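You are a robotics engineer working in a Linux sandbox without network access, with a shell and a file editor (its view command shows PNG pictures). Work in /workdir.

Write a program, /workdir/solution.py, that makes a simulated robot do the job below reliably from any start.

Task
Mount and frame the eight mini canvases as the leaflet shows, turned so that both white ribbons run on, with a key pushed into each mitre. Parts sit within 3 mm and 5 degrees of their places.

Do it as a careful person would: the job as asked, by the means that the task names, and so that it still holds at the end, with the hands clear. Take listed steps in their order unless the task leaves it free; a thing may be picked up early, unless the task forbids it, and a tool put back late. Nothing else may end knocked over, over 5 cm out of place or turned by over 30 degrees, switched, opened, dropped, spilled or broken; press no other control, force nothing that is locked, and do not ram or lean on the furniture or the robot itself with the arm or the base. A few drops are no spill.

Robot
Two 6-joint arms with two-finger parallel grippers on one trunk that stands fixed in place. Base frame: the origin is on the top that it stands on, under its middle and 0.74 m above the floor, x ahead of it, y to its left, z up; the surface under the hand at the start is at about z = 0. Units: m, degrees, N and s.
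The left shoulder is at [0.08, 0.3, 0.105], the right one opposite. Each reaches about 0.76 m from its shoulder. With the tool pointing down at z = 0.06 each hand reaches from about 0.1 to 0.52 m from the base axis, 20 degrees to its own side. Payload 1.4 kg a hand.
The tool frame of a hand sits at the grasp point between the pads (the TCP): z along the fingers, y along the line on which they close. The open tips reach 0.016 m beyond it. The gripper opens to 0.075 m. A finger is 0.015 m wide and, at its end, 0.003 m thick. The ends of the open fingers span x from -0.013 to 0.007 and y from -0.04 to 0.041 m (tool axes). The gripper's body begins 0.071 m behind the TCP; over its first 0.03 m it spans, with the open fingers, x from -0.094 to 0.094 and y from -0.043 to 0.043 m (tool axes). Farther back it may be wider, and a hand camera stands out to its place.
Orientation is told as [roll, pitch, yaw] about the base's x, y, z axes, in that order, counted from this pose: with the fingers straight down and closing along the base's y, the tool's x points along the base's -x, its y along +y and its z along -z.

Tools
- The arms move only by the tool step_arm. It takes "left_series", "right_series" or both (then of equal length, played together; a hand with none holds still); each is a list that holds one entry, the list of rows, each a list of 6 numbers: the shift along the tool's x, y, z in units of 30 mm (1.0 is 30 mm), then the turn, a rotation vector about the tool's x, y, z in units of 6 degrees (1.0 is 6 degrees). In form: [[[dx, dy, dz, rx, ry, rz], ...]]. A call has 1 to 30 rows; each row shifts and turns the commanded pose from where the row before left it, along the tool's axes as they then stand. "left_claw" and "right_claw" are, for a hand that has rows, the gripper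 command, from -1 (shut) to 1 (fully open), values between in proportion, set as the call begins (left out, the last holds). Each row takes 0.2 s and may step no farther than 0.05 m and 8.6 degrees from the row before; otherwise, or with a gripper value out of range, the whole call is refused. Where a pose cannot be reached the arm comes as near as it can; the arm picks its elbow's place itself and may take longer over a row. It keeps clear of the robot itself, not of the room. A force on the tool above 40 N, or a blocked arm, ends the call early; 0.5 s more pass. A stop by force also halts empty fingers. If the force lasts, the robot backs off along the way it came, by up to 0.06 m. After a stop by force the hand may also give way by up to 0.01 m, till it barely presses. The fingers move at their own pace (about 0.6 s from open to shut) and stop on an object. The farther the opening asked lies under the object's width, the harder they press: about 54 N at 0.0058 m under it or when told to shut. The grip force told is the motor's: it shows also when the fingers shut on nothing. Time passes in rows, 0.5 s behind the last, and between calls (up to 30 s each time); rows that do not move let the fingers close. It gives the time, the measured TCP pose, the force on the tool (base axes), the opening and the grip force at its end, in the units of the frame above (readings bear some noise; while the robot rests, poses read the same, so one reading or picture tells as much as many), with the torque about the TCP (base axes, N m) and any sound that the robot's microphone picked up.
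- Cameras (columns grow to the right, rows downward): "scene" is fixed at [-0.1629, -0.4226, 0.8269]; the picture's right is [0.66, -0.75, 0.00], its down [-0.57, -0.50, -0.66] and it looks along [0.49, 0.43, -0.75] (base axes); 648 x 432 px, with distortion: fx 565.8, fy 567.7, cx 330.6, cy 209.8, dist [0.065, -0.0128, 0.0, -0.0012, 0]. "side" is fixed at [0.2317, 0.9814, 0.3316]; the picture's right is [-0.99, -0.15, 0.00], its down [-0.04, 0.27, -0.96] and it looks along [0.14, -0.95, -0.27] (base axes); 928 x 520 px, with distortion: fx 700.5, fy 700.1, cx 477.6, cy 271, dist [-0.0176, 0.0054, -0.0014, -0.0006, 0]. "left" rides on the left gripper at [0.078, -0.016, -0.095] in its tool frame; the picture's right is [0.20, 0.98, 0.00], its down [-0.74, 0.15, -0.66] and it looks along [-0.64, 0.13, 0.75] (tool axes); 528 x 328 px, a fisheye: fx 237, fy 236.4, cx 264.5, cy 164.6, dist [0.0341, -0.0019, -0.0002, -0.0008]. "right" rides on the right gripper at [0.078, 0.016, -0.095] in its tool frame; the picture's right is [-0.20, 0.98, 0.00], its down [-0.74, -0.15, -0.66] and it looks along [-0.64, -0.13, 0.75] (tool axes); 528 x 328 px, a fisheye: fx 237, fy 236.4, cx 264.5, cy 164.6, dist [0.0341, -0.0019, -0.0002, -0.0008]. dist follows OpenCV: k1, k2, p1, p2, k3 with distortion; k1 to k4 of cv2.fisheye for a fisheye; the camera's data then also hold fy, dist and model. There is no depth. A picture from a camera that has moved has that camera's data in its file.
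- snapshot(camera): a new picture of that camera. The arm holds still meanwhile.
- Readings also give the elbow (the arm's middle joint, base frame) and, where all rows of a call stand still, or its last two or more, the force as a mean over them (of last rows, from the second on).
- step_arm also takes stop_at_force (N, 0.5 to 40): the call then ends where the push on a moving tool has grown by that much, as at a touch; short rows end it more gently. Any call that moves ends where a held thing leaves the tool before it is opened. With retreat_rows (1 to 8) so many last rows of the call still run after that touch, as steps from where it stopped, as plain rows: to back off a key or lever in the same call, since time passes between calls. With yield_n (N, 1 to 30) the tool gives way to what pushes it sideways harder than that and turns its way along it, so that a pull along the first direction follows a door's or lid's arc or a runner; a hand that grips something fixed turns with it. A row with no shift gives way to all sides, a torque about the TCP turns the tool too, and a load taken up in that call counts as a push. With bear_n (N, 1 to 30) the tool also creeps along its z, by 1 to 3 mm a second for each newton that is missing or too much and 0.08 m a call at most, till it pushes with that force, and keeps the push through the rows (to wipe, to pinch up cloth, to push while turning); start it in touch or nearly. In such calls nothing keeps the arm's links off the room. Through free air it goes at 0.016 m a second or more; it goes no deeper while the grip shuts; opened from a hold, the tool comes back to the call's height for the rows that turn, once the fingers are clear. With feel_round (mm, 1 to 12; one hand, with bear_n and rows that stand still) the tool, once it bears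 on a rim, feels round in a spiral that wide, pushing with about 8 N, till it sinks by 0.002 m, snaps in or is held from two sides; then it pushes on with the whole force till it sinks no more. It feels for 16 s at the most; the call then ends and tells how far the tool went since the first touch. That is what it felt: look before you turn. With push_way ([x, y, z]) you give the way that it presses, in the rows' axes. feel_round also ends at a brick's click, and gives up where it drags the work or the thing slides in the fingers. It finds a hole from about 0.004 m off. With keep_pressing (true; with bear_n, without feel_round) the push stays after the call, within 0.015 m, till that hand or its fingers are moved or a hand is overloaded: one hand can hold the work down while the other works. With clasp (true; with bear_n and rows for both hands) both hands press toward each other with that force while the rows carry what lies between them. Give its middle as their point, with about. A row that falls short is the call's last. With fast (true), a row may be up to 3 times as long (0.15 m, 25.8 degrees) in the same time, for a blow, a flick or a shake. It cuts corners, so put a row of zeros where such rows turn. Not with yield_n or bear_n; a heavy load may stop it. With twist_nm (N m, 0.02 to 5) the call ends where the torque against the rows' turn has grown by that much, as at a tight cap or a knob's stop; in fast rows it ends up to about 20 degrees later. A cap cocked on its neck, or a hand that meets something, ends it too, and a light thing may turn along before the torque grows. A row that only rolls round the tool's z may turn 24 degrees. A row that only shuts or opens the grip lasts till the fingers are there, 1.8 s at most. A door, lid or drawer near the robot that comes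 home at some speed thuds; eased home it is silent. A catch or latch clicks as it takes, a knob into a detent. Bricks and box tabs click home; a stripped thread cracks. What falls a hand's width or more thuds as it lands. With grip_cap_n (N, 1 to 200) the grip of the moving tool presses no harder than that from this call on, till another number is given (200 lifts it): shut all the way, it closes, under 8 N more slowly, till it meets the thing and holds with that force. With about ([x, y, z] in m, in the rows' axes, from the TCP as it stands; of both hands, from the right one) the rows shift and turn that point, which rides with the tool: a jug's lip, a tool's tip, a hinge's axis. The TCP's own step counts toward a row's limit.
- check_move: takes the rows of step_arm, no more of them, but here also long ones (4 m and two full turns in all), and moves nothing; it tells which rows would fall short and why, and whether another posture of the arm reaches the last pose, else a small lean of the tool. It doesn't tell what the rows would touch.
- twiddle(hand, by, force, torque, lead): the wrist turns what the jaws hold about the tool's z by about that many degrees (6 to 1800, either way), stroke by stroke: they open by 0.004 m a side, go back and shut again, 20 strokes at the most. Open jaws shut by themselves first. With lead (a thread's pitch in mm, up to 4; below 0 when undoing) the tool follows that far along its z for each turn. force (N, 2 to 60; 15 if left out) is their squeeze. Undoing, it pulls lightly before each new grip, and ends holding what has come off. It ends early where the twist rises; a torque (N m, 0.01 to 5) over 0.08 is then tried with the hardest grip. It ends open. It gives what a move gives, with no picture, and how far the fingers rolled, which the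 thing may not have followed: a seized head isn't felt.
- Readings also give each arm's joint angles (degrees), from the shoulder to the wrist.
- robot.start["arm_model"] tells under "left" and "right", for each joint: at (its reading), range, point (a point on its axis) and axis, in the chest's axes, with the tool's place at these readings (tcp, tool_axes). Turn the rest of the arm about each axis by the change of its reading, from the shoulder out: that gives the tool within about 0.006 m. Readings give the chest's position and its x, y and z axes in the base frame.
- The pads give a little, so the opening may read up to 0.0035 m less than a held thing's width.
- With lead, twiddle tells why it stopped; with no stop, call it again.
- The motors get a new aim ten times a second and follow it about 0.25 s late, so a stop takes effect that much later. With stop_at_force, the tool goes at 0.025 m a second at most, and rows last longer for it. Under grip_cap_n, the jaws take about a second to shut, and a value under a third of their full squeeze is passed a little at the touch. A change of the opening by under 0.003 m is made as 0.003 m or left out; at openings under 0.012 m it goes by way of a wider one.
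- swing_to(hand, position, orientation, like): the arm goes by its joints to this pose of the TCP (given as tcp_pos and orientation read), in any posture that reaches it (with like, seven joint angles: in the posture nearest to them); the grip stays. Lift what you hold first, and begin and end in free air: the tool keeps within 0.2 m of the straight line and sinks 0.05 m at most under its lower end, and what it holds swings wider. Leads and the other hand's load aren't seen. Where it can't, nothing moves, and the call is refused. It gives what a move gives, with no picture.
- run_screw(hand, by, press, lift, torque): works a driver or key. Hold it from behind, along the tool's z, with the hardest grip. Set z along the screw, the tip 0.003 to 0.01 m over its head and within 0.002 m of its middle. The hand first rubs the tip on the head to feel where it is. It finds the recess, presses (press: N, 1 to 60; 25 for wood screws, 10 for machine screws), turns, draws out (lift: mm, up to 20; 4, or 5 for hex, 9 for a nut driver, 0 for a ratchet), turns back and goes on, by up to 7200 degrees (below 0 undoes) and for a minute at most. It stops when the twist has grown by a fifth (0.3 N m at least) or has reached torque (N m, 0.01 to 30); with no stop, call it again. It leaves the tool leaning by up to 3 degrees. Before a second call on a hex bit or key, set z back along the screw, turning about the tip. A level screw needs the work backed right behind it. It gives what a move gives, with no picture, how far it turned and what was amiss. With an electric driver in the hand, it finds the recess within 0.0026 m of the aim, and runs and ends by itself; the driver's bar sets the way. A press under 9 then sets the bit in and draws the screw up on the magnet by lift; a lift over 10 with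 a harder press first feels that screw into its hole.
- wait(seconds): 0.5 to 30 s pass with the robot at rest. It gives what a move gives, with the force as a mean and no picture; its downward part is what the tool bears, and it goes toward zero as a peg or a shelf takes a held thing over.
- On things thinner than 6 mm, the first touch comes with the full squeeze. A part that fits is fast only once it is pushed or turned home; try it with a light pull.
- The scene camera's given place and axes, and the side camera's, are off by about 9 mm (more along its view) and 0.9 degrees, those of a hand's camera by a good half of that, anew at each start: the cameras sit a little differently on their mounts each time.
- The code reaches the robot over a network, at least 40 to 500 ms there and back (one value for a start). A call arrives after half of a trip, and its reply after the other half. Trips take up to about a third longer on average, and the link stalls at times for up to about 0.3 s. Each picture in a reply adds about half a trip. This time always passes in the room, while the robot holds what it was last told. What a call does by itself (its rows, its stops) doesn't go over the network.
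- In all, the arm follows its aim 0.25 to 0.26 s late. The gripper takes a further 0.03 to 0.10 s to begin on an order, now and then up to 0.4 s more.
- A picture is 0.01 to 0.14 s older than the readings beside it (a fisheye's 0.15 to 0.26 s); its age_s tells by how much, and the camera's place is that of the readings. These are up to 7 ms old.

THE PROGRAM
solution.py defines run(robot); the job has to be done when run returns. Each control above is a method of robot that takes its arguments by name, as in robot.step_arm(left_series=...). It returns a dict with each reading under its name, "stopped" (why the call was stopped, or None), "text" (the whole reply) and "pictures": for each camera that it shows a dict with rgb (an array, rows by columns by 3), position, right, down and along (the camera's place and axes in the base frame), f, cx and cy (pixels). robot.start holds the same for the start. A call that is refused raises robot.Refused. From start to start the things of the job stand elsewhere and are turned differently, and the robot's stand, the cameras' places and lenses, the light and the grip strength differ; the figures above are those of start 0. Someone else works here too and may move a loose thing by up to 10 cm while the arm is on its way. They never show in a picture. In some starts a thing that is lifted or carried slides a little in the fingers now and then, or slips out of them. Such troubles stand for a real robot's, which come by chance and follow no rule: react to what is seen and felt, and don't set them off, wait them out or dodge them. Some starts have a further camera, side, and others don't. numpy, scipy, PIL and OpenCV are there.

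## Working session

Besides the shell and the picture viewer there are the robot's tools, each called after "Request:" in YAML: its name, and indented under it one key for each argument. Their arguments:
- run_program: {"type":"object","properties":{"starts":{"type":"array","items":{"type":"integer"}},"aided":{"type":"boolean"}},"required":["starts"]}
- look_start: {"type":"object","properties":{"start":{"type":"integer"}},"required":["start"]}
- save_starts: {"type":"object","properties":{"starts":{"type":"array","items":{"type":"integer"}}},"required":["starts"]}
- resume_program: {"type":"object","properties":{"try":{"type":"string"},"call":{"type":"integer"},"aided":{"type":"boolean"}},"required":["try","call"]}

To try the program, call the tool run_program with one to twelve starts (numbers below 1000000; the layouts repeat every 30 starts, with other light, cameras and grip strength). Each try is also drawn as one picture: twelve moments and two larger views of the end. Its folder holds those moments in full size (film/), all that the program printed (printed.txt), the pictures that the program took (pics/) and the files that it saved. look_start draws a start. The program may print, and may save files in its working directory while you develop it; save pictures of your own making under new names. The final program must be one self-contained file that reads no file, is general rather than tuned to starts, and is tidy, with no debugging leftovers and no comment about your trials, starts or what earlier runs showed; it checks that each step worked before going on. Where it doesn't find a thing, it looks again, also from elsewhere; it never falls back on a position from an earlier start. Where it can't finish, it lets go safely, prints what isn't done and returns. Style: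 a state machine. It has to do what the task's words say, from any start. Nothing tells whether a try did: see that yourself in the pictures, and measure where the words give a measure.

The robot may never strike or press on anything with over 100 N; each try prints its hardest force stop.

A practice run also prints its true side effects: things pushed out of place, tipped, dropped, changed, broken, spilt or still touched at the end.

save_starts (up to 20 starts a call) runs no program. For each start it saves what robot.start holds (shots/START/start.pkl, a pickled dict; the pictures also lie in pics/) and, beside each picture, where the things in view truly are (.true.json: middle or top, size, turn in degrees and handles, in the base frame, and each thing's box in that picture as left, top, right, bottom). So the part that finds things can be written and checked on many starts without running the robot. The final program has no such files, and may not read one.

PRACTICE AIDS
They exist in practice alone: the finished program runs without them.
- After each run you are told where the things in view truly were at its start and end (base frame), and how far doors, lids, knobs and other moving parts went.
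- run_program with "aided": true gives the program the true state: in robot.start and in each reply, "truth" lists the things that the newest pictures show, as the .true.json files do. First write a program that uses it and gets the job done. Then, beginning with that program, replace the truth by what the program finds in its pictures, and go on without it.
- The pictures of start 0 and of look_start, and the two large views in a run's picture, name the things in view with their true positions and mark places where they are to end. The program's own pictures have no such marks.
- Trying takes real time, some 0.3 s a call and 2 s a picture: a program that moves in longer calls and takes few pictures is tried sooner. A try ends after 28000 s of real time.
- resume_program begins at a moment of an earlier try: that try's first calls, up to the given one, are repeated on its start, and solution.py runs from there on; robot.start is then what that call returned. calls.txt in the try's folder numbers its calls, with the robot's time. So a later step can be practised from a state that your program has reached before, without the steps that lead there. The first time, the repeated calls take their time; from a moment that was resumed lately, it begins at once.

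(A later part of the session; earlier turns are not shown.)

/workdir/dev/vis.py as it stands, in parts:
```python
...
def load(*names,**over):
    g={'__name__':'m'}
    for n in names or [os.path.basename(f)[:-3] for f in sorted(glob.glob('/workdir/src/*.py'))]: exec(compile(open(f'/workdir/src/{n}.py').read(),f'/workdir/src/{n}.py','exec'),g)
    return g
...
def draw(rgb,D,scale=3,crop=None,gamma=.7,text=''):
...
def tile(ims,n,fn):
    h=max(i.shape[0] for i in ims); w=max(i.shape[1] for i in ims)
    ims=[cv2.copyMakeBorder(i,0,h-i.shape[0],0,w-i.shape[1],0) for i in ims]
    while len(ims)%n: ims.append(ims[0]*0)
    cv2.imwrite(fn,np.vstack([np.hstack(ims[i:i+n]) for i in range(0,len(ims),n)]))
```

```bash
cd /workdir && cat src/d_shapes.py src/e_arm.py src/f_belief.py
```

```text
# --------------------------------------------------------------------------------------
# The kit and the hand as solid models. A part's origin is the middle of its underside
# --------------------------------------------------------------------------------------

BOARD_HALF, JIG_HALF = (0.0951, 0.160), (0.1062, 0.1711)
BOARD_TOP, PLINTH_TOP, BLOCK_TOP, DOWEL_TOP = 0.015, 0.0235, 0.0306, 0.031
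BLOCK_PITCH = 0.065
BAR_HALF_WIDTH, BAR_HEIGHT = 0.013, 0.020
BAR_HALF_LENGTH = {"long bar": 0.160, "short bar": 0.095}
BAR_HOLE = {"long bar": 0.090, "short bar": 0.035}
SLOT_INSET = 0.0038  # from the middle of a mitre toward the frame's inside
CANVAS_HALF, CANVAS_HEIGHT = 0.0249, 0.016
KEY_HALF, KEY_WAIST, KEY_HEIGHT = (0.0119, 0.0065), 0.0033, 0.018

# The leaflet's picture, seen from the robot: the far row, then the near one, from left to right.
LEAFLET = (("purple", "blue", "teal", "green"), ("pink", "red", "orange", "yellow"))
COLOURS = LEAFLET[0] + LEAFLET[1]

# Cross-sections of a finger: height, front edge, back edge, inner face, outer face (tool axes).
FINGER = np.array([(16, 7, -4.4, 0.2, 2.76), (6.2, 6.9, -13.5, 0.06, 4.57), (-11, 7, -28.8, 0.94, 7.56),
                   (-43, 7, -58, 2.96, 20.9), (-64, 7, -62, 3.5, 24)]) * MM
FINGER_TIP = 0.016
FULL_OPENING = 0.075


@functools.cache
def board_shape():
    shape = Shape()
    shape.prism(rectangle(*BOARD_HALF), 0.006, BOARD_TOP, "board")
    shape.ring(rectangle(*BOARD_HALF), BOARD_TOP, 8 * MM)
    for row, column in itertools.product((-0.5, 0.5), (-1.5, -0.5, 0.5, 1.5)):
        x, y = row * BLOCK_PITCH, column * BLOCK_PITCH
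        shape.prism(rectangle(0.0208, 0.0208, x, y), BOARD_TOP, PLINTH_TOP, "board", 14 * MM)
        shape.prism(rectangle(0.01645, 0.01645, x, y), PLINTH_TOP, BLOCK_TOP, "pale", 8 * MM)
    for a, b in itertools.product((1, -1), repeat=2):
        for x, y in ((a * 0.082, b * BAR_HOLE["long bar"]), (a * BAR_HOLE["short bar"], b * 0.147)):
            shape.prism(circle(0.0035, x, y), BOARD_TOP, DOWEL_TOP - MM, "dowel")
            shape.ring(circle(0.0035, x, y), BOARD_TOP, 5 * MM)
            shape.uprights(circle(0.0035, x, y), BOARD_TOP, DOWEL_TOP - MM, 5 * MM)
    shape.prism(rectangle(*JIG_HALF), 0, 0.006, "pale", 30 * MM)
    for a in (1, -1):
        for cleat in (rectangle(0.0053, 0.120, a * 0.1009), rectangle(0.060, 0.0053, 0, a * 0.1658)):
            shape.prism(cleat, 0.006, 0.014, "pale")
            shape.ring(cleat, 0.014, 25 * MM)
    return shape


@functools.cache
def bar_shape(kind):
    """A mitred bar along x, with its outer edge at +y, two holes and half a slot in each mitre."""
    shape, length, width = Shape(), BAR_HALF_LENGTH[kind], BAR_HALF_WIDTH
    along, inward = unit(np.array([1.0, 1.0])), unit(np.array([-1.0, 1.0]))
    neck = np.array([length - width, 0]) - SLOT_INSET * along
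    floor = neck + 0.0127 * inward
    end = np.array([(length - 2 * width, -width), neck - 0.0039 * along, floor - 0.0073 * along,
                    floor + 0.0073 * along, neck + 0.0039 * along, (length, width)])
    waist = end[2, 0]
    shape.prism(rectangle(waist, width), 0, BAR_HEIGHT, "bar")
    for sign in (1, -1):
        for piece in ([(waist, -width), *end[:3]], [end[2], end[3], (end[3, 0], width), (waist, width)],
                      [*end[3:], (end[3, 0], width)]):
            shape.prism(np.array(piece) * (sign, 1), 0, BAR_HEIGHT, "bar")
        for z, spacing in ((0, 6 * MM), (BAR_HEIGHT, 2.5 * MM)):
            for a, b in itertools.pairwise(end * (sign, 1)):
                shape.edge((*a, z), (*b, z), spacing)
        shape.uprights(end * (sign, 1), 0, BAR_HEIGHT, 5 * MM)
        hole = circle(0.00413, sign * BAR_HOLE[kind])
        shape.prism(hole, BAR_HEIGHT - 0.1 * MM, BAR_HEIGHT + 0.01 * MM, "hole")
        shape.ring(hole, BAR_HEIGHT, 5 * MM)
    for (x, y), z in itertools.product(end[[0, -1]], (0, BAR_HEIGHT)):
        shape.edge((-x, y, z), (x, y, z), 8 * MM)
    return shape


@functools.cache
def canvas_shape(colour):
    shape = Shape()
    shape.prism(rectangle(CANVAS_HALF, CANVAS_HALF), 0, CANVAS_HEIGHT, colour, 4 * MM)
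    return shape


@functools.cache
def key_shape():
    shape, (x, y) = Shape(), KEY_HALF
    outline = np.array([(x, y), (0, KEY_WAIST), (-x, y), (-x, -y), (0, -KEY_WAIST), (x, -y)])
    shape.prism(outline[[0, 1, 4, 5]], 0, KEY_HEIGHT, "key")
    shape.prism(outline[1:5], 0, KEY_HEIGHT, "key")
    shape.ring(outline, 0, 2.5 * MM)
    shape.ring(outline, KEY_HEIGHT, 2.5 * MM)
    shape.uprights(outline, 0, KEY_HEIGHT, 3 * MM)
    return shape


@functools.cache
def hand_shape(opening):
    shape = Shape()
    for sign in (1, -1):
        levels = np.array([[(front, inner, z), (front, outer, z), (back, outer, z), (back, inner, z)]
                           for z, front, back, inner, outer in FINGER])
        levels = (levels + (0, opening / 2, 0)) * (1, sign, 1)
        for lower, upper in itertools.pairwise(levels):
            shape.solid(np.vstack([lower, upper]), "finger")
        for level, corner in itertools.product(range(3), (0, 1, 3)):
            shape.edge(levels[level, corner], levels[level + 1, corner], 3 * MM if level else 2 * MM)
        shape.edge(levels[0, 0], levels[0, 1], 0.7 * MM)
    shape.solid(list(itertools.product((-0.094, 0.009), (-0.065, 0.065), (-0.058, -0.075))), "finger")
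    return shape


# --------------------------------------------------------------------------------------
# An arm: where its tool truly is, and how to drive its soft, sticky joints
# --------------------------------------------------------------------------------------

STIFFNESS = np.array([80, 80, 80, 10, 10, 10.0])  # N m per radian
BACKLASH = np.array([0.17, 0.07, 0.04, 0.07, 0.14, 0.08]) * DEG
FLEX = np.array([0, 0.06, 0, 0.35, 0.8, 0]) * DEG  # beyond the encoders, per N m
DRIFT = spread(0.45, 0.11)  # what the calibration leaves over; it changes with the posture
ROW_SHIFT, ROW_TURN = 0.048, 8.3 * DEG


class Interrupted(Exception):
    """A move was stopped or refused."""


class Arm:
    """`q` are the joints as read, `command` those that the motors were last told.

    The true tool pose follows from the readings by the calibration `state`: joint offsets,
    then small motions of the arm's foot, of the tool, and a drift that fades as the arm moves.
    """

    def __init__(self, robot, name, belief):
        self.robot, self.name, self.belief = robot, name, belief
        self.side = 1 if name == "left" else -1
        self.state = np.zeros(24)
        self.state[[8, 10, 12, 14, 16]] = -1.8 * MM, -1.0 * DEG, -1.1 * MM, -1.3 * MM, -0.2 * DEG
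        self.slack = np.zeros(6)
        self.read(robot.start)
        self.command, self.claw = self.q, self.opening
        self.load = None
        self.mount = inv(forward(self.q, self.side)) @ Picture(robot.start["pictures"][name]).pose
        prior = block_diag(np.diag((np.array([0.5, 0.4, 0.4, 3, 1.6, 2.6]) * DEG) ** 2),
                           spread((5, 5, 2.5), (0.2, 0.35, 0.01)), spread(0.4, 0.15), DRIFT)
        tie = np.eye(24)
        tie[6:9, :6] = -jacobian(self.q, self.side)[:3]
        belief.add(self, tie @ prior @ tie.T)

    def read(self, reply):
        rotation = Rotation.from_euler("xyz", reply[self.name + "_orientation"], degrees=True).as_matrix()
        q = backward(pose(reply[self.name + "_tcp_pos"], rotation) @ DOWN, self.side)
        told = np.delete(reply[self.name + "_joint angles"], 2) * DEG
        self.q = q if abs(q - told).max() < DEG else told
        self.opening = reply[self.name + "_grip_width"]
        self.grip_force = reply[self.name + "_gripper_force"]
        self.force = np.array(reply[self.name + "_ft_force"])

    # Calibration

    def correct(self, change):
        self.state += change

    def foot(self):
        return pose(shoulder(self.side)) @ from_vector(self.state[6:12]) @ pose(-shoulder(self.side))

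    def bend(self, q):
        return self.state[:6] + self.slack + FLEX * weight_torques(q, self.side)

    def tool(self, q=None):
        """The true tool pose at these readings (the present ones if none are given)."""
        q = self.q if q is None else q
        return self.foot() @ forward(q + self.bend(q), self.side) @ from_vector(self.state[12:18] + self.state[18:])

    def joints(self, T):
        """The readings at which the tool is truly at T (..., 4, 4)."""
        q = backward(inv(self.foot()) @ T @ inv(from_vector(self.state[12:18] + self.state[18:])), self.side)
        return q - self.bend(q - self.state[:6])

    def camera(self, q=None):
        return self.tool(q) @ self.mount

    def sensitivity(self):
        """How the tool moves, in its own axes, with each number of the calibration."""
        T = self.tool()
        to_tool = block_diag(T[:3, :3].T, T[:3, :3].T)
        return np.hstack([to_tool @ jacobian(self.q + self.state[:6], self.side),
                          carry_over(inv(T) @ pose(shoulder(self.side))), np.eye(6), np.eye(6)])

    # Driving

    def friction(self, q):
        """How far each joint trails its command."""
        band = np.tile(np.array([0.42, 0.35, 1.15, 1.3, 1.05, 0.88]) * DEG, np.shape(q)[:-1] + (1,))
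        band[..., 1] += 0.14 * DEG * abs(weight_torques(q, self.side)[..., 1])
        return band

    def send(self, commands, opening=None, **options):
        """Plays joint commands, one a row; steps that are too long take several rows."""
        rows, before = [], self.q
        for start, end in itertools.pairwise([self.command, *commands]):
            step = to_vector(inv(forward(start, self.side)) @ forward(end, self.side))
            n = int(max(np.linalg.norm(step[:3]) / ROW_SHIFT, np.linalg.norm(step[3:]) / ROW_TURN)) + 1
            for a, b in itertools.pairwise(np.linspace(start, end, n + 1)):
                step = to_vector(inv(forward(a, self.side)) @ forward(b, self.side))
                rows.append(np.r_[step[:3] / 0.03, step[3:] / (6 * DEG)].tolist())
        if opening is not None:
            self.claw = opening
            options[self.name + "_claw"] = float(np.clip(2 * opening / FULL_OPENING - 1, -1, 1))
        for first in range(0, len(rows), 30):
            try:
                reply = self.robot.step_arm(**{self.name + "_series": [rows[first:first + 30]]}, **options)
            except self.robot.Refused as refusal:
                raise Interrupted(str(refusal)) from refusal
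            self.read(reply)
            if reply["stopped"]:
                break
        self.command = commands[-1]
        self.moved(before)
        return reply

    def moved(self, before):
        travel = self.q - before
        self.slack = np.clip(self.slack - travel, -BACKLASH, BACKLASH)
        kept = 0.97 * np.exp(-np.linalg.norm(travel) / (40 * DEG))
        self.state[18:] *= kept
        self.belief.fade(slice(self.block.stop - 6, self.block.stop), kept, DRIFT)

    def follow(self, waypoints, pace=1.0, opening=None):
        """Goes through joint waypoints, each joint's command leading by its friction, and eases to a stop."""
        path = np.array([self.q, *waypoints])
        tools = forward(path, self.side)
        shifts = np.linalg.norm(np.diff(tools[:, :3, 3], axis=0), axis=1) / 0.036
        turns = abs(np.diff(path, axis=0) / (np.array([6, 5, 6, 6, 6, 7.4]) * DEG)).max(1)
        rows = np.r_[0, np.cumsum(np.maximum(shifts, turns) / pace + 1e-6)]
        times = np.linspace(0, 1, int(np.ceil(rows[-1] * 1.15)) + 2)[1:]
        ramp = min(0.5, 2.0 / len(times))
        progress = np.where(times < 1 - ramp, times, 1 - ramp / 2 - (1 - times) ** 2 / (2 * ramp)) / (1 - ramp / 2)
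        path = np.stack([np.interp(progress * rows[-1], rows, joint) for joint in path.T], 1)
        lead, slack, leads = np.zeros(6), self.slack, []
        for step in np.diff(np.vstack([self.q, path]), axis=0):
            lead = np.clip(lead + step / (0.2 * DEG), -1, 1)
            slack = np.clip(slack - step, -BACKLASH, BACKLASH)
            leads.append(lead)
        commands = np.clip(path + leads * self.friction(path), JOINT_LOW + 0.3 * DEG, JOINT_HIGH - 0.3 * DEG)
        reply = self.send([*commands, commands[-1]], opening)
        self.slack = slack
        if reply["stopped"]:
            raise Interrupted(reply["stopped"])

    def line(self, T, start=None):
        """Joint waypoints along the straight way to the true tool pose T."""
        start = self.tool() if start is None else start
        step = to_vector(inv(start) @ T)
        n = int(np.linalg.norm(step[:3]) / 0.008 + np.linalg.norm(step[3:]) / (5 * DEG)) + 1
        return self.joints(np.array([start @ from_vector(step * (i + 1) / n) for i in range(n)]))

    def glide(self, T, pace=0.5, opening=None):
        waypoints = self.line(T)
        if np.isnan(waypoints).any():
            raise Interrupted("out of reach")
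        self.follow(waypoints, pace, opening)

    def set_fingers(self, opening):
        """Moves the fingers while the joints rest without strain."""
        self.send([self.q] * 3, opening)

    def resume(self):
        """After a stop the motors' command is unknown; this sets it to where the arm is."""
        T, before = forward(self.q, self.side), self.q
        angles = Rotation.from_matrix((T @ DOWN)[:3, :3]).as_euler("xyz", degrees=True)
        self.read(self.robot.swing_to(hand=self.name, position=T[:3, 3].tolist(), orientation=angles.tolist()))
        self.command = before
        self.moved(before)


# --------------------------------------------------------------------------------------
# What is known of the arms, the cameras and the things, in one Kalman filter
# --------------------------------------------------------------------------------------

class Belief:
    """The joint covariance of all members. A member has a `block` and can `correct` itself."""

    def __init__(self):
        self.covariance = np.zeros((0, 0))
        self.members = []

    def add(self, member, covariance):
        member.block = slice(len(self.covariance), len(self.covariance) + len(covariance))
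        self.covariance = block_diag(self.covariance, covariance)
        self.members.append(member)

    def fade(self, block, kept, covariance):
        """Keeps that share of what is known of a block; the rest goes back to a prior."""
        self.covariance[block] *= kept
        self.covariance[:, block] *= kept
        self.covariance[block, block] += (1 - kept ** 2) * covariance

    def loosen(self, member, covariance):
        self.covariance[member.block, member.block] += covariance

    def derive(self, member, rates):
        """The member's error becomes `rates` times the errors of all."""
        change = np.eye(len(self.covariance))
        change[member.block] = rates
        self.covariance = change @ self.covariance @ change.T

    def update(self, rates, fit, firm=True):
        """Takes in a fit of motions that are `rates` times the errors of all."""
        gain = np.linalg.solve(fit.covariance, rates @ self.covariance).T
        change = gain @ fit.motion
        for member in self.members:
            member.correct(change[member.block])
        if firm:
            left = np.linalg.solve(fit.covariance @ fit.information + np.eye(len(rates)), fit.covariance)
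            self.covariance -= gain @ (fit.covariance - left) @ gain.T
            self.covariance = (self.covariance + self.covariance.T) / 2


class Body:
    """A thing or a fixed camera. Its `pose` is in the base frame, or in the tool's while it is held."""

    def __init__(self, belief, shape=None):
        self.belief, self.shape = belief, shape
        self.pose = self.holder = None
        belief.add(self, np.zeros((6, 6)))

    def correct(self, change):
        if self.pose is not None:
            self.pose = self.pose @ from_vector(change)

    def place(self):
        return self.holder.tool() @ self.pose if self.holder else self.pose

    def assume(self, T, covariance, anchor=None):
        """Forgets what was known: the body is at T, give or take, relative to an arm or body, if one is given."""
        self.pose, self.holder = T, None
        self.belief.derive(self, motion_rates(anchor, T) if anchor else 0)
        self.belief.loosen(self, covariance)


def motion_rates(member, T):
    """How a frame T that rides on an arm's tool or on a body moves with the errors of all."""
    rates = np.zeros((6, len(member.belief.covariance)))
    if isinstance(member, Arm):
        rates[:, member.block] = carry_over(inv(T) @ member.tool()) @ member.sensitivity()
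        return rates
    rates[:, member.block] = carry_over(inv(T) @ member.place())
    return rates + motion_rates(member.holder, T) if member.holder else rates
```

View /workdir/start0/pics/000_scene.png

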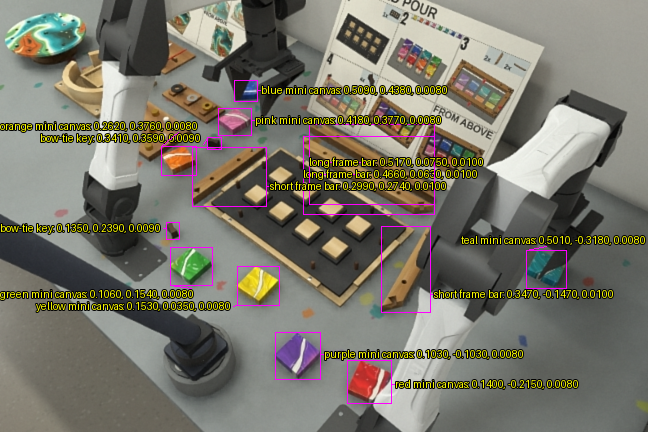

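```bash
cd /workdir && cat dev/vis.py dev/layouts.py dev/m.py dev/plot.py && ls runs shots/0 shots/0/pics && cat shots/0/pics/*scene.true.json | head -60 && sed -n 1,60p dev/b2.py
```

```text
import pickle,sys,glob,os
def load(*names,**over):
    g={'__name__':'m'}
    for n in names or [os.path.basename(f)[:-3] for f in sorted(glob.glob('/workdir/src/*.py'))]: exec(compile(open(f'/workdir/src/{n}.py').read(),f'/workdir/src/{n}.py','exec'),g)
    return g
import cv2,numpy as np
def dots(fit):
    return [(o.place(fit.pose(i))[0],fit.errors.get(i,np.zeros(len(o.points)))) for i,o in fit.outlines.items()]
def draw(rgb,D,scale=3,crop=None,gamma=.7,text=''):
    im=(255*(np.clip(rgb,0,255)/255)**gamma).astype(np.uint8)
    im=cv2.resize(im,None,fx=scale,fy=scale,interpolation=cv2.INTER_CUBIC)
    for px,er in D:
        for p,e in zip(px,er):
            cv2.circle(im,tuple(int(v) for v in np.round(((p+.5)*scale-.5)*16)),16 if scale<3 else 20,(0,255,0) if abs(e)<1 else (255,0,0),-1,cv2.LINE_AA,4)
    if crop: im=im[max(0,int(crop[1]*scale)):int(crop[3]*scale),max(0,int(crop[0]*scale)):int(crop[2]*scale)]
    im=np.ascontiguousarray(im[...,::-1])
    if text: cv2.putText(im,text,(3,14),0,.5,(0,0,0),3); cv2.putText(im,text,(3,14),0,.5,(0,255,255),1)
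    return im
def tile(ims,n,fn):
    h=max(i.shape[0] for i in ims); w=max(i.shape[1] for i in ims)
    ims=[cv2.copyMakeBorder(i,0,h-i.shape[0],0,w-i.shape[1],0) for i in ims]
    while len(ims)%n: ims.append(ims[0]*0)
    cv2.imwrite(fn,np.vstack([np.hstack(ims[i:i+n]) for i in range(0,len(ims),n)]))
import json,glob,numpy as np
def layout(s):
    th={}
    for f in glob.glob(f'/workdir/shots/{s}/pics/*.true.json'):
        for t in json.load(open(f))['things']: th[(t['name'],tuple(t['centre']))]=t
    return [t for k,t in sorted(th.items())]
BY={0:.06,1:-.115,2:-.12,3:.17,4:.055,5:-.32,6:-.02,7:-.32,8:-.12,9:-.02,10:-.02,11:-.32,12:.025,13:-.12,14:-.02,15:-.02,16:.08,17:-.22,18:-.22,19:.025,20:.175,21:.075,22:-.12,23:.125,24:.175,25:.175,26:-.12,27:.025,28:-.02,29:-.32}
if __name__=='__main__':
  for s in range(30):
    o=[]
    for t in layout(s):
        c=np.array(t['centre'][:2]); d=[np.linalg.norm(c-[.06,y]) for y in(.3,-.3)]
        if min(d)>0.52 or min(d)<0.2: o.append('%s %.2f/%.2f'%(t['name'][:4],*d))
    print(s,BY[s],' | '.join(o))
import sys,cv2,numpy as np
sys.path.insert(0,'/workdir/dev')
from vis import tile
n=int(sys.argv[1]); s=float(sys.argv[2])
ims=[]
for f in sys.argv[3:]:
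    im=cv2.imread(f); im=(255*(im/255.)**.75).astype(np.uint8)
    im=cv2.resize(im,None,fx=s,fy=s,interpolation=cv2.INTER_CUBIC); cv2.putText(im,f.split('/')[-1][:-4],(4,14),0,.5,(0,255,255),1); ims.append(im)
tile(ims,n,'/workdir/v/a.png')
import numpy as np,cv2
COL=[(200,0,0),(0,150,0),(0,0,220),(200,0,200),(0,150,200),(100,100,0),(0,0,0),(120,120,120)]
def panel(series,w=480,h=360,title='',line=True,xr=None,yr=None):
    im=np.full((h,w,3),255,np.uint8)
    X=np.concatenate([s[0] for s in series]); Y=np.concatenate([s[1] for s in series])
    x0,x1=xr or (X.min(),X.max()+1e-9); y0,y1=yr or (Y.min(),Y.max()+1e-9)
    f=lambda x,y:(int(40+(x-x0)/(x1-x0)*(w-50)),int(h-20-(y-y0)/(y1-y0)*(h-40)))
    for a,b,ax in((x0,x1,0),(y0,y1,1)):
        st=10**np.floor(np.log10((b-a)/2.5)); st*= 5 if (b-a)/st>20 else 2 if (b-a)/st>10 else 1
        for v in np.arange(np.ceil(a/st)*st,b,st):
            p,q=(f(v,y0),f(v,y1)) if ax==0 else (f(x0,v),f(x1,v))
            cv2.line(im,p,q,(225,225,225)); cv2.putText(im,'%g'%round(v,6),(p[0]-8,h-5) if ax==0 else (2,p[1]+3),0,0.35,(0,0,0))
    for i,s in enumerate(series):
        pts=[f(x,y) for x,y in zip(s[0],s[1])]
        for j,p in enumerate(pts):
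            cv2.circle(im,p,2,COL[i%8],-1)
            if line and j: cv2.line(im,pts[j-1],p,COL[i%8],1,cv2.LINE_AA)
    cv2.putText(im,title,(45,14),0,0.5,(0,0,0)); return im
def grid(ps,n,fn):
    ps=list(ps)
    while len(ps)%n: ps.append(ps[0]*0)
    cv2.imwrite(fn,np.vstack([np.hstack(ps[i:i+n]) for i in range(0,len(ps),n)]))
runs:
002_start7
004_start0
005_start0
005_start12
005_start15
005_start27
006_start0
006_start1
006_start12
006_start15
006_start25
006_start29
007_start0
007_start12
008_start0
008_start12

shots/0:
pics
start.pkl

shots/0/pics:
000_left.json
000_left.png
000_left.true.json
000_right.json
000_right.png
000_right.true.json
000_scene.json
000_scene.png
000_scene.true.json
000_side.json
000_side.png
000_side.true.json
{"time_s": 0.0, "things": [{"name": "long frame bar", "centre": [0.466, 0.063, 0.01], "size": [0.32, 0.026, 0.02], "yaw": -87.0, "tilt": 0, "foot_top_z": [0.0, 0.02], "box": [303, 136, 434, 214]}, {"name": "long frame bar", "centre": [0.517, 0.075, 0.01], "size": [0.32, 0.026, 0.02], "yaw": 90.0, "tilt": 0, "foot_top_z": [0.0, 0.02], "box": [309, 124, 434, 204]}, {"name": "short frame bar", "centre": [0.299, 0.274, 0.01], "size": [0.19, 0.026, 0.02], "yaw": 179.0, "tilt": 0, "foot_top_z": [0.0, 0.02], "box": [192, 147, 266, 206]}, {"name": "short frame bar", "centre": [0.347, -0.147, 0.01], "size": [0.19, 0.026, 0.02], "yaw": 11.0, "tilt": 0, "foot_top_z": [0.0, 0.02], "box": [381, 226, 430, 312]}, {"name": "bow-tie key", "centre": [0.135, 0.239, 0.009], "size": [0.024, 0.013, 0.018], "yaw": 74.0, "tilt": 0, "foot_top_z": [0.0, 0.018], "box": [166, 222, 179, 239]}, {"name": "bow-tie key", "centre": [0.315, -0.219, 0.009], "size": [0.024, 0.013, 0.018], "yaw": 162.0, "tilt": 0, "foot_top_z": [0.0, 0.018]}, {"name": "bow-tie key", "centre":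 [0.341, 0.359, 0.009], "size": [0.024, 0.013, 0.018], "yaw": -68.0, "tilt": 0, "foot_top_z": [0.0, 0.018], "box": [207, 137, 221, 149]}, {"name": "bow-tie key", "centre": [0.389, -0.239, 0.009], "size": [0.024, 0.013, 0.018], "yaw": -100.0, "tilt": 0, "foot_top_z": [0.0, 0.018]}, {"name": "purple mini canvas", "centre": [0.103, -0.103, 0.008], "size": [0.05, 0.05, 0.016], "yaw": -1.0, "tilt": 0, "foot_top_z": [0.0, 0.016], "box": [275, 332, 320, 379]}, {"name": "blue mini canvas", "centre": [0.509, 0.438, 0.008], "size": [0.05, 0.05, 0.016], "yaw": 137.0, "tilt": 0, "foot_top_z": [0.0, 0.016], "box": [234, 80, 257, 101]}, {"name": "teal mini canvas", "centre": [0.501, -0.318, 0.008], "size": [0.05, 0.05, 0.016], "yaw": 8.0, "tilt": 0, "foot_top_z": [0.0, 0.016], "box": [526, 250, 566, 288]}, {"name": "green mini canvas", "centre": [0.106, 0.154, 0.008], "size": [0.05, 0.05, 0.016], "yaw": -177.0, "tilt": 0, "foot_top_z": [0.0, 0.016], "box": [170, 247, 212, 285]}, {"name": "pink mini canvas", "centre": [0.418, 0.377, 0.008], "size": [0.05, 0.05, 0.016], "yaw": 86.0, "tilt": 0, "foot_top_z": [0.0, 0.016], "box": [218, 108, 251, 135]}, {"name": "red mini canvas", "centre": [0.14, -0.215, 0.008], "size": [0.05, 0.05, 0.016], "yaw": -164.0, "tilt": 0, "foot_top_z": [0.0, 0.016], "box": [347, 360, 391, 403]}, {"name": "orange mini canvas", "centre": [0.262, 0.376, 0.008], "size": [0.05, 0.05, 0.016], "yaw": 166.0, "tilt": 0, "foot_top_z": [0.0, 0.016], "box": [161, 146, 196, 175]}, {"name": "yellow mini canvas", "centre": [0.153, 0.035, 0.008], "size": [0.05, 0.05, 0.016], "yaw": 5.0, "tilt": 0, "foot_top_z": [0.0, 0.016], "box": [237, 266, 279, 305]}]}from ba import *
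from kin0 import ori2R
FL=np.array([(16,7,-4.4,.2,2.76),(6.2,6.9,-13.5,.06,4.57),(-11,7,-28.8,.94,7.56),(-43,7,-58,2.96,20.9),(-64,7,-62,3.5,24)])*MM
def finger(op):
    s=Shape()
    for sg in(1,-1):
        L=np.array([[(f,i,z),(f,o,z),(b,o,z),(b,i,z)] for z,f,b,i,o in FL]); L=(L+(0,op/2,0))*(1,sg,1)
        for i in range(4):
            s.solid(np.vstack(L[i:i+2]),'finger')
            for j in(0,1,3):
                if i<3: s.edge(L[i,j],L[i+1,j],2*MM if i==0 else 3*MM)
        s.edge(L[0,0],L[0,1],.7*MM)
    s.solid([(x,y,z) for x in(-.094,.009) for y in(-.065,.065) for z in(-.058,-.075)],'finger')
    return s
FO=finger(.075)
_,GR=pickle.load(open('dev/finger.pkl','rb'))
def mount(s,k): return shift(z=-.0018)@inv(GR[(s,k)][0])@CAM[k]
def tool(v): return pose(v['prev'][v['k']+'_tcp_pos'],ori2R(v['prev'][v['k']+'_orientation']))
def board(P,var=0):
    p={k:v*MM for k,v in P.items()}; s=Shape()
    s.prism(rectangle(p['hx'],p['hy']),.006,p['zb'],'board'); s.ring(rectangle(p['hx'],p['hy']),p['zb'],12*MM)
    for i in(-.5,.5):
        for j in(-1.5,-.5,.5,1.5):
            x,y=i*p['px'],j*p['py']
            s.prism(rectangle(p['pl'],p['pl'],x,y),p['zb'],p['zp'],'board',10*MM if var else None)
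            s.prism(rectangle(p['bl'],p['bl'],x,y),p['zp'],p['zt'],'pale',7*MM)
    for a in(1,-1):
        for b in(1,-1):
            for x,y in((a*p['lx'],b*p['ly']),(a*p['sx'],b*p['sy'])):
                s.prism(circle(p['dr'],x,y,16),p['zb'],p['zd'],'dowel',6*MM if var else None)
    s.prism(rectangle(p['jx'],p['jy']),0,.006,'pale',20*MM if var else None)
    for a in(1,-1):
        for r in(rectangle((p['jx']-p['hx']-p['g'])/2,p['cl'],a*(p['jx']+p['hx']+p['g'])/2),rectangle(p['cs'],(p['jy']-p['hy']-p['g'])/2,0,a*(p['jy']+p['hy']+p['g'])/2)):
            s.prism(r,.006,p['zc'],'pale'); 
            if var: s.ring(r,p['zc'],15*MM)
    return s
P=dict(hx=95,hy=160,zb=15,px=62,py=62,pl=20,zp=21,bl=15,zt=29,lx=82,ly=85,sx=35,sy=147,dr=3,zd=31,jx=105,jy=170,g=.5,cl=110,cs=55,zc=14)
BYS={0:.06,15:-.02,25:.175,29:-.32,1:-.12,12:.025}
if __name__=='__main__':
    V=[v for v in pickle.load(open('dev/views.pkl','rb')) if v['tag']=='view']
    rng=np.random.default_rng(0); B=board(P); out=[]
    import time
    for v in V[::12]:
        t0=time.time()
        pic=Picture(v['d']); T=tool(v); pic.pose=T@mount(v['s'],v['k']); T0=flat(.32,BYS[v['s']],0)
        A=carry_over(inv(T0)@T@shift(z=-.1)); C=A@spread(5,2.5)@A.T+spread((6,6,1),(.1,.1,.5))
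        oth=[(FO,T)]; ol=Outline(pic,B,T0,oth)
        best=np.zeros((1,6))
        for blur,n,sc in((6,1500,1),(4,600,.35),(2.5,400,.15)):
            D=best[rng.integers(len(best),size=n)]+rng.multivariate_normal(np.zeros(6),C,n)*sc
            pts=ol.points+D[:,None,:3]+np.cross(D[:,None,3:],ol.points)
            S=ol.scores(pic,pic.pixels(apply(T0,pts)),blur); best=D[np.argsort(-S)[:5]]
        f=Fit(pic,B,T0,C,oth,start=T0@from_vector(best[0]),reaches=(6,4,3,2))
        print(v['s'],v['k'],S.max(),f.share,f.count,to_vector(inv(T0)@f.pose)*np.r_[[1e3]*3,[1/DEG]*3],time.time()-t0)
        out.append(draw(pic,[f],1.3,(0,0,528,230)))
    tile(out[:18],3,'v/a.png')
```

```bash
cd /workdir && cat > dev/q1.py <<'E'
import sys; sys.path.insert(0,'/workdir/dev')
from vis import *
V=pickle.load(open('dev/views.pkl','rb'))
print(len(V),V[0].keys(),V[0]['d'].keys(),V[0]['prev'].keys())
from collections import Counter
print(Counter((v['s'],v['k'],v['tag']) for v in V))
W=[v for v in V if v['s']==0 and v['tag']=='view']
tile([draw(v['d']['rgb'],[],1,text=v['k']+str(np.round(v['prev'][v['k']+'_tcp_pos'],2))) for v in W[::6]][:9],3,'v/a.png')
s=pickle.load(open('shots/0/start.pkl','rb')); print(s.keys(), s['pictures']['left'].keys())
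E
python dev/q1.py
```

```text
358 dict_keys(['s', 'k', 'tag', 'd', 'u', 'prev']) dict_keys(['position', 'right', 'down', 'along', 'f', 'cx', 'cy', 'fy', 'dist', 'model', 'age_s', 'rgb']) dict_keys(['stopped', 'time_s', 'left_tcp_pos', 'left_orientation', 'left_ft_force', 'left_mean force', 'left_moment', 'left_grip_width', 'left_gripper_force', 'left_joint angles', 'left_elbow', 'right_tcp_pos', 'right_orientation', 'right_ft_force', 'right_mean force', 'right_moment', 'right_grip_width', 'right_gripper_force', 'right_joint angles', 'right_elbow', "left joints allow a turn about the tool's z of", "right joints allow a turn about the tool's z of", 'the right forearm leant on something, up to 10 N', 'chest position', 'chest axes'])
Counter({(0, 'left', 'view'): 26, (0, 'right', 'view'): 26, (15, 'left', 'view'): 26, (15, 'right', 'view'): 26, (25, 'left', 'view'): 26, (25, 'right', 'view'): 26, (29, 'right', 'view'): 26, (1, 'left', 'view'): 26, (1, 'right', 'view'): 26, (12, 'left', 'view'): 26, (12, 'right', 'view'): 26, (0, 'left', 'claw'): 6, (0, 'right', 'claw'): 6, (15, 'left', 'claw'): 6, (15, 'right', 'claw'): 6, (25, 'left', 'claw'): 6, (25, 'right', 'claw'): 6, (29, 'left', 'claw'): 6, (29, 'right', 'claw'): 6, (1, 'left', 'claw'): 6, (1, 'right', 'claw'): 6, (12, 'left', 'claw'): 6, (12, 'right', 'claw'): 6})
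dict_keys(['stopped', 'text', 'time_s', 'left_tcp_pos', 'left_orientation', 'left_ft_force', 'left_moment', 'left_grip_width', 'left_gripper_force', 'left_joint angles', 'left_elbow', 'right_tcp_pos', 'right_orientation', 'right_ft_force', 'right_moment', 'right_grip_width', 'right_gripper_force', 'right_joint angles', 'right_elbow', 'chest position', 'chest axes', 'pictures', 'arm_model']) dict_keys(['position', 'right', 'down', 'along', 'f', 'cx', 'cy', 'fy', 'dist', 'model', 'age_s', 'rgb'])
```

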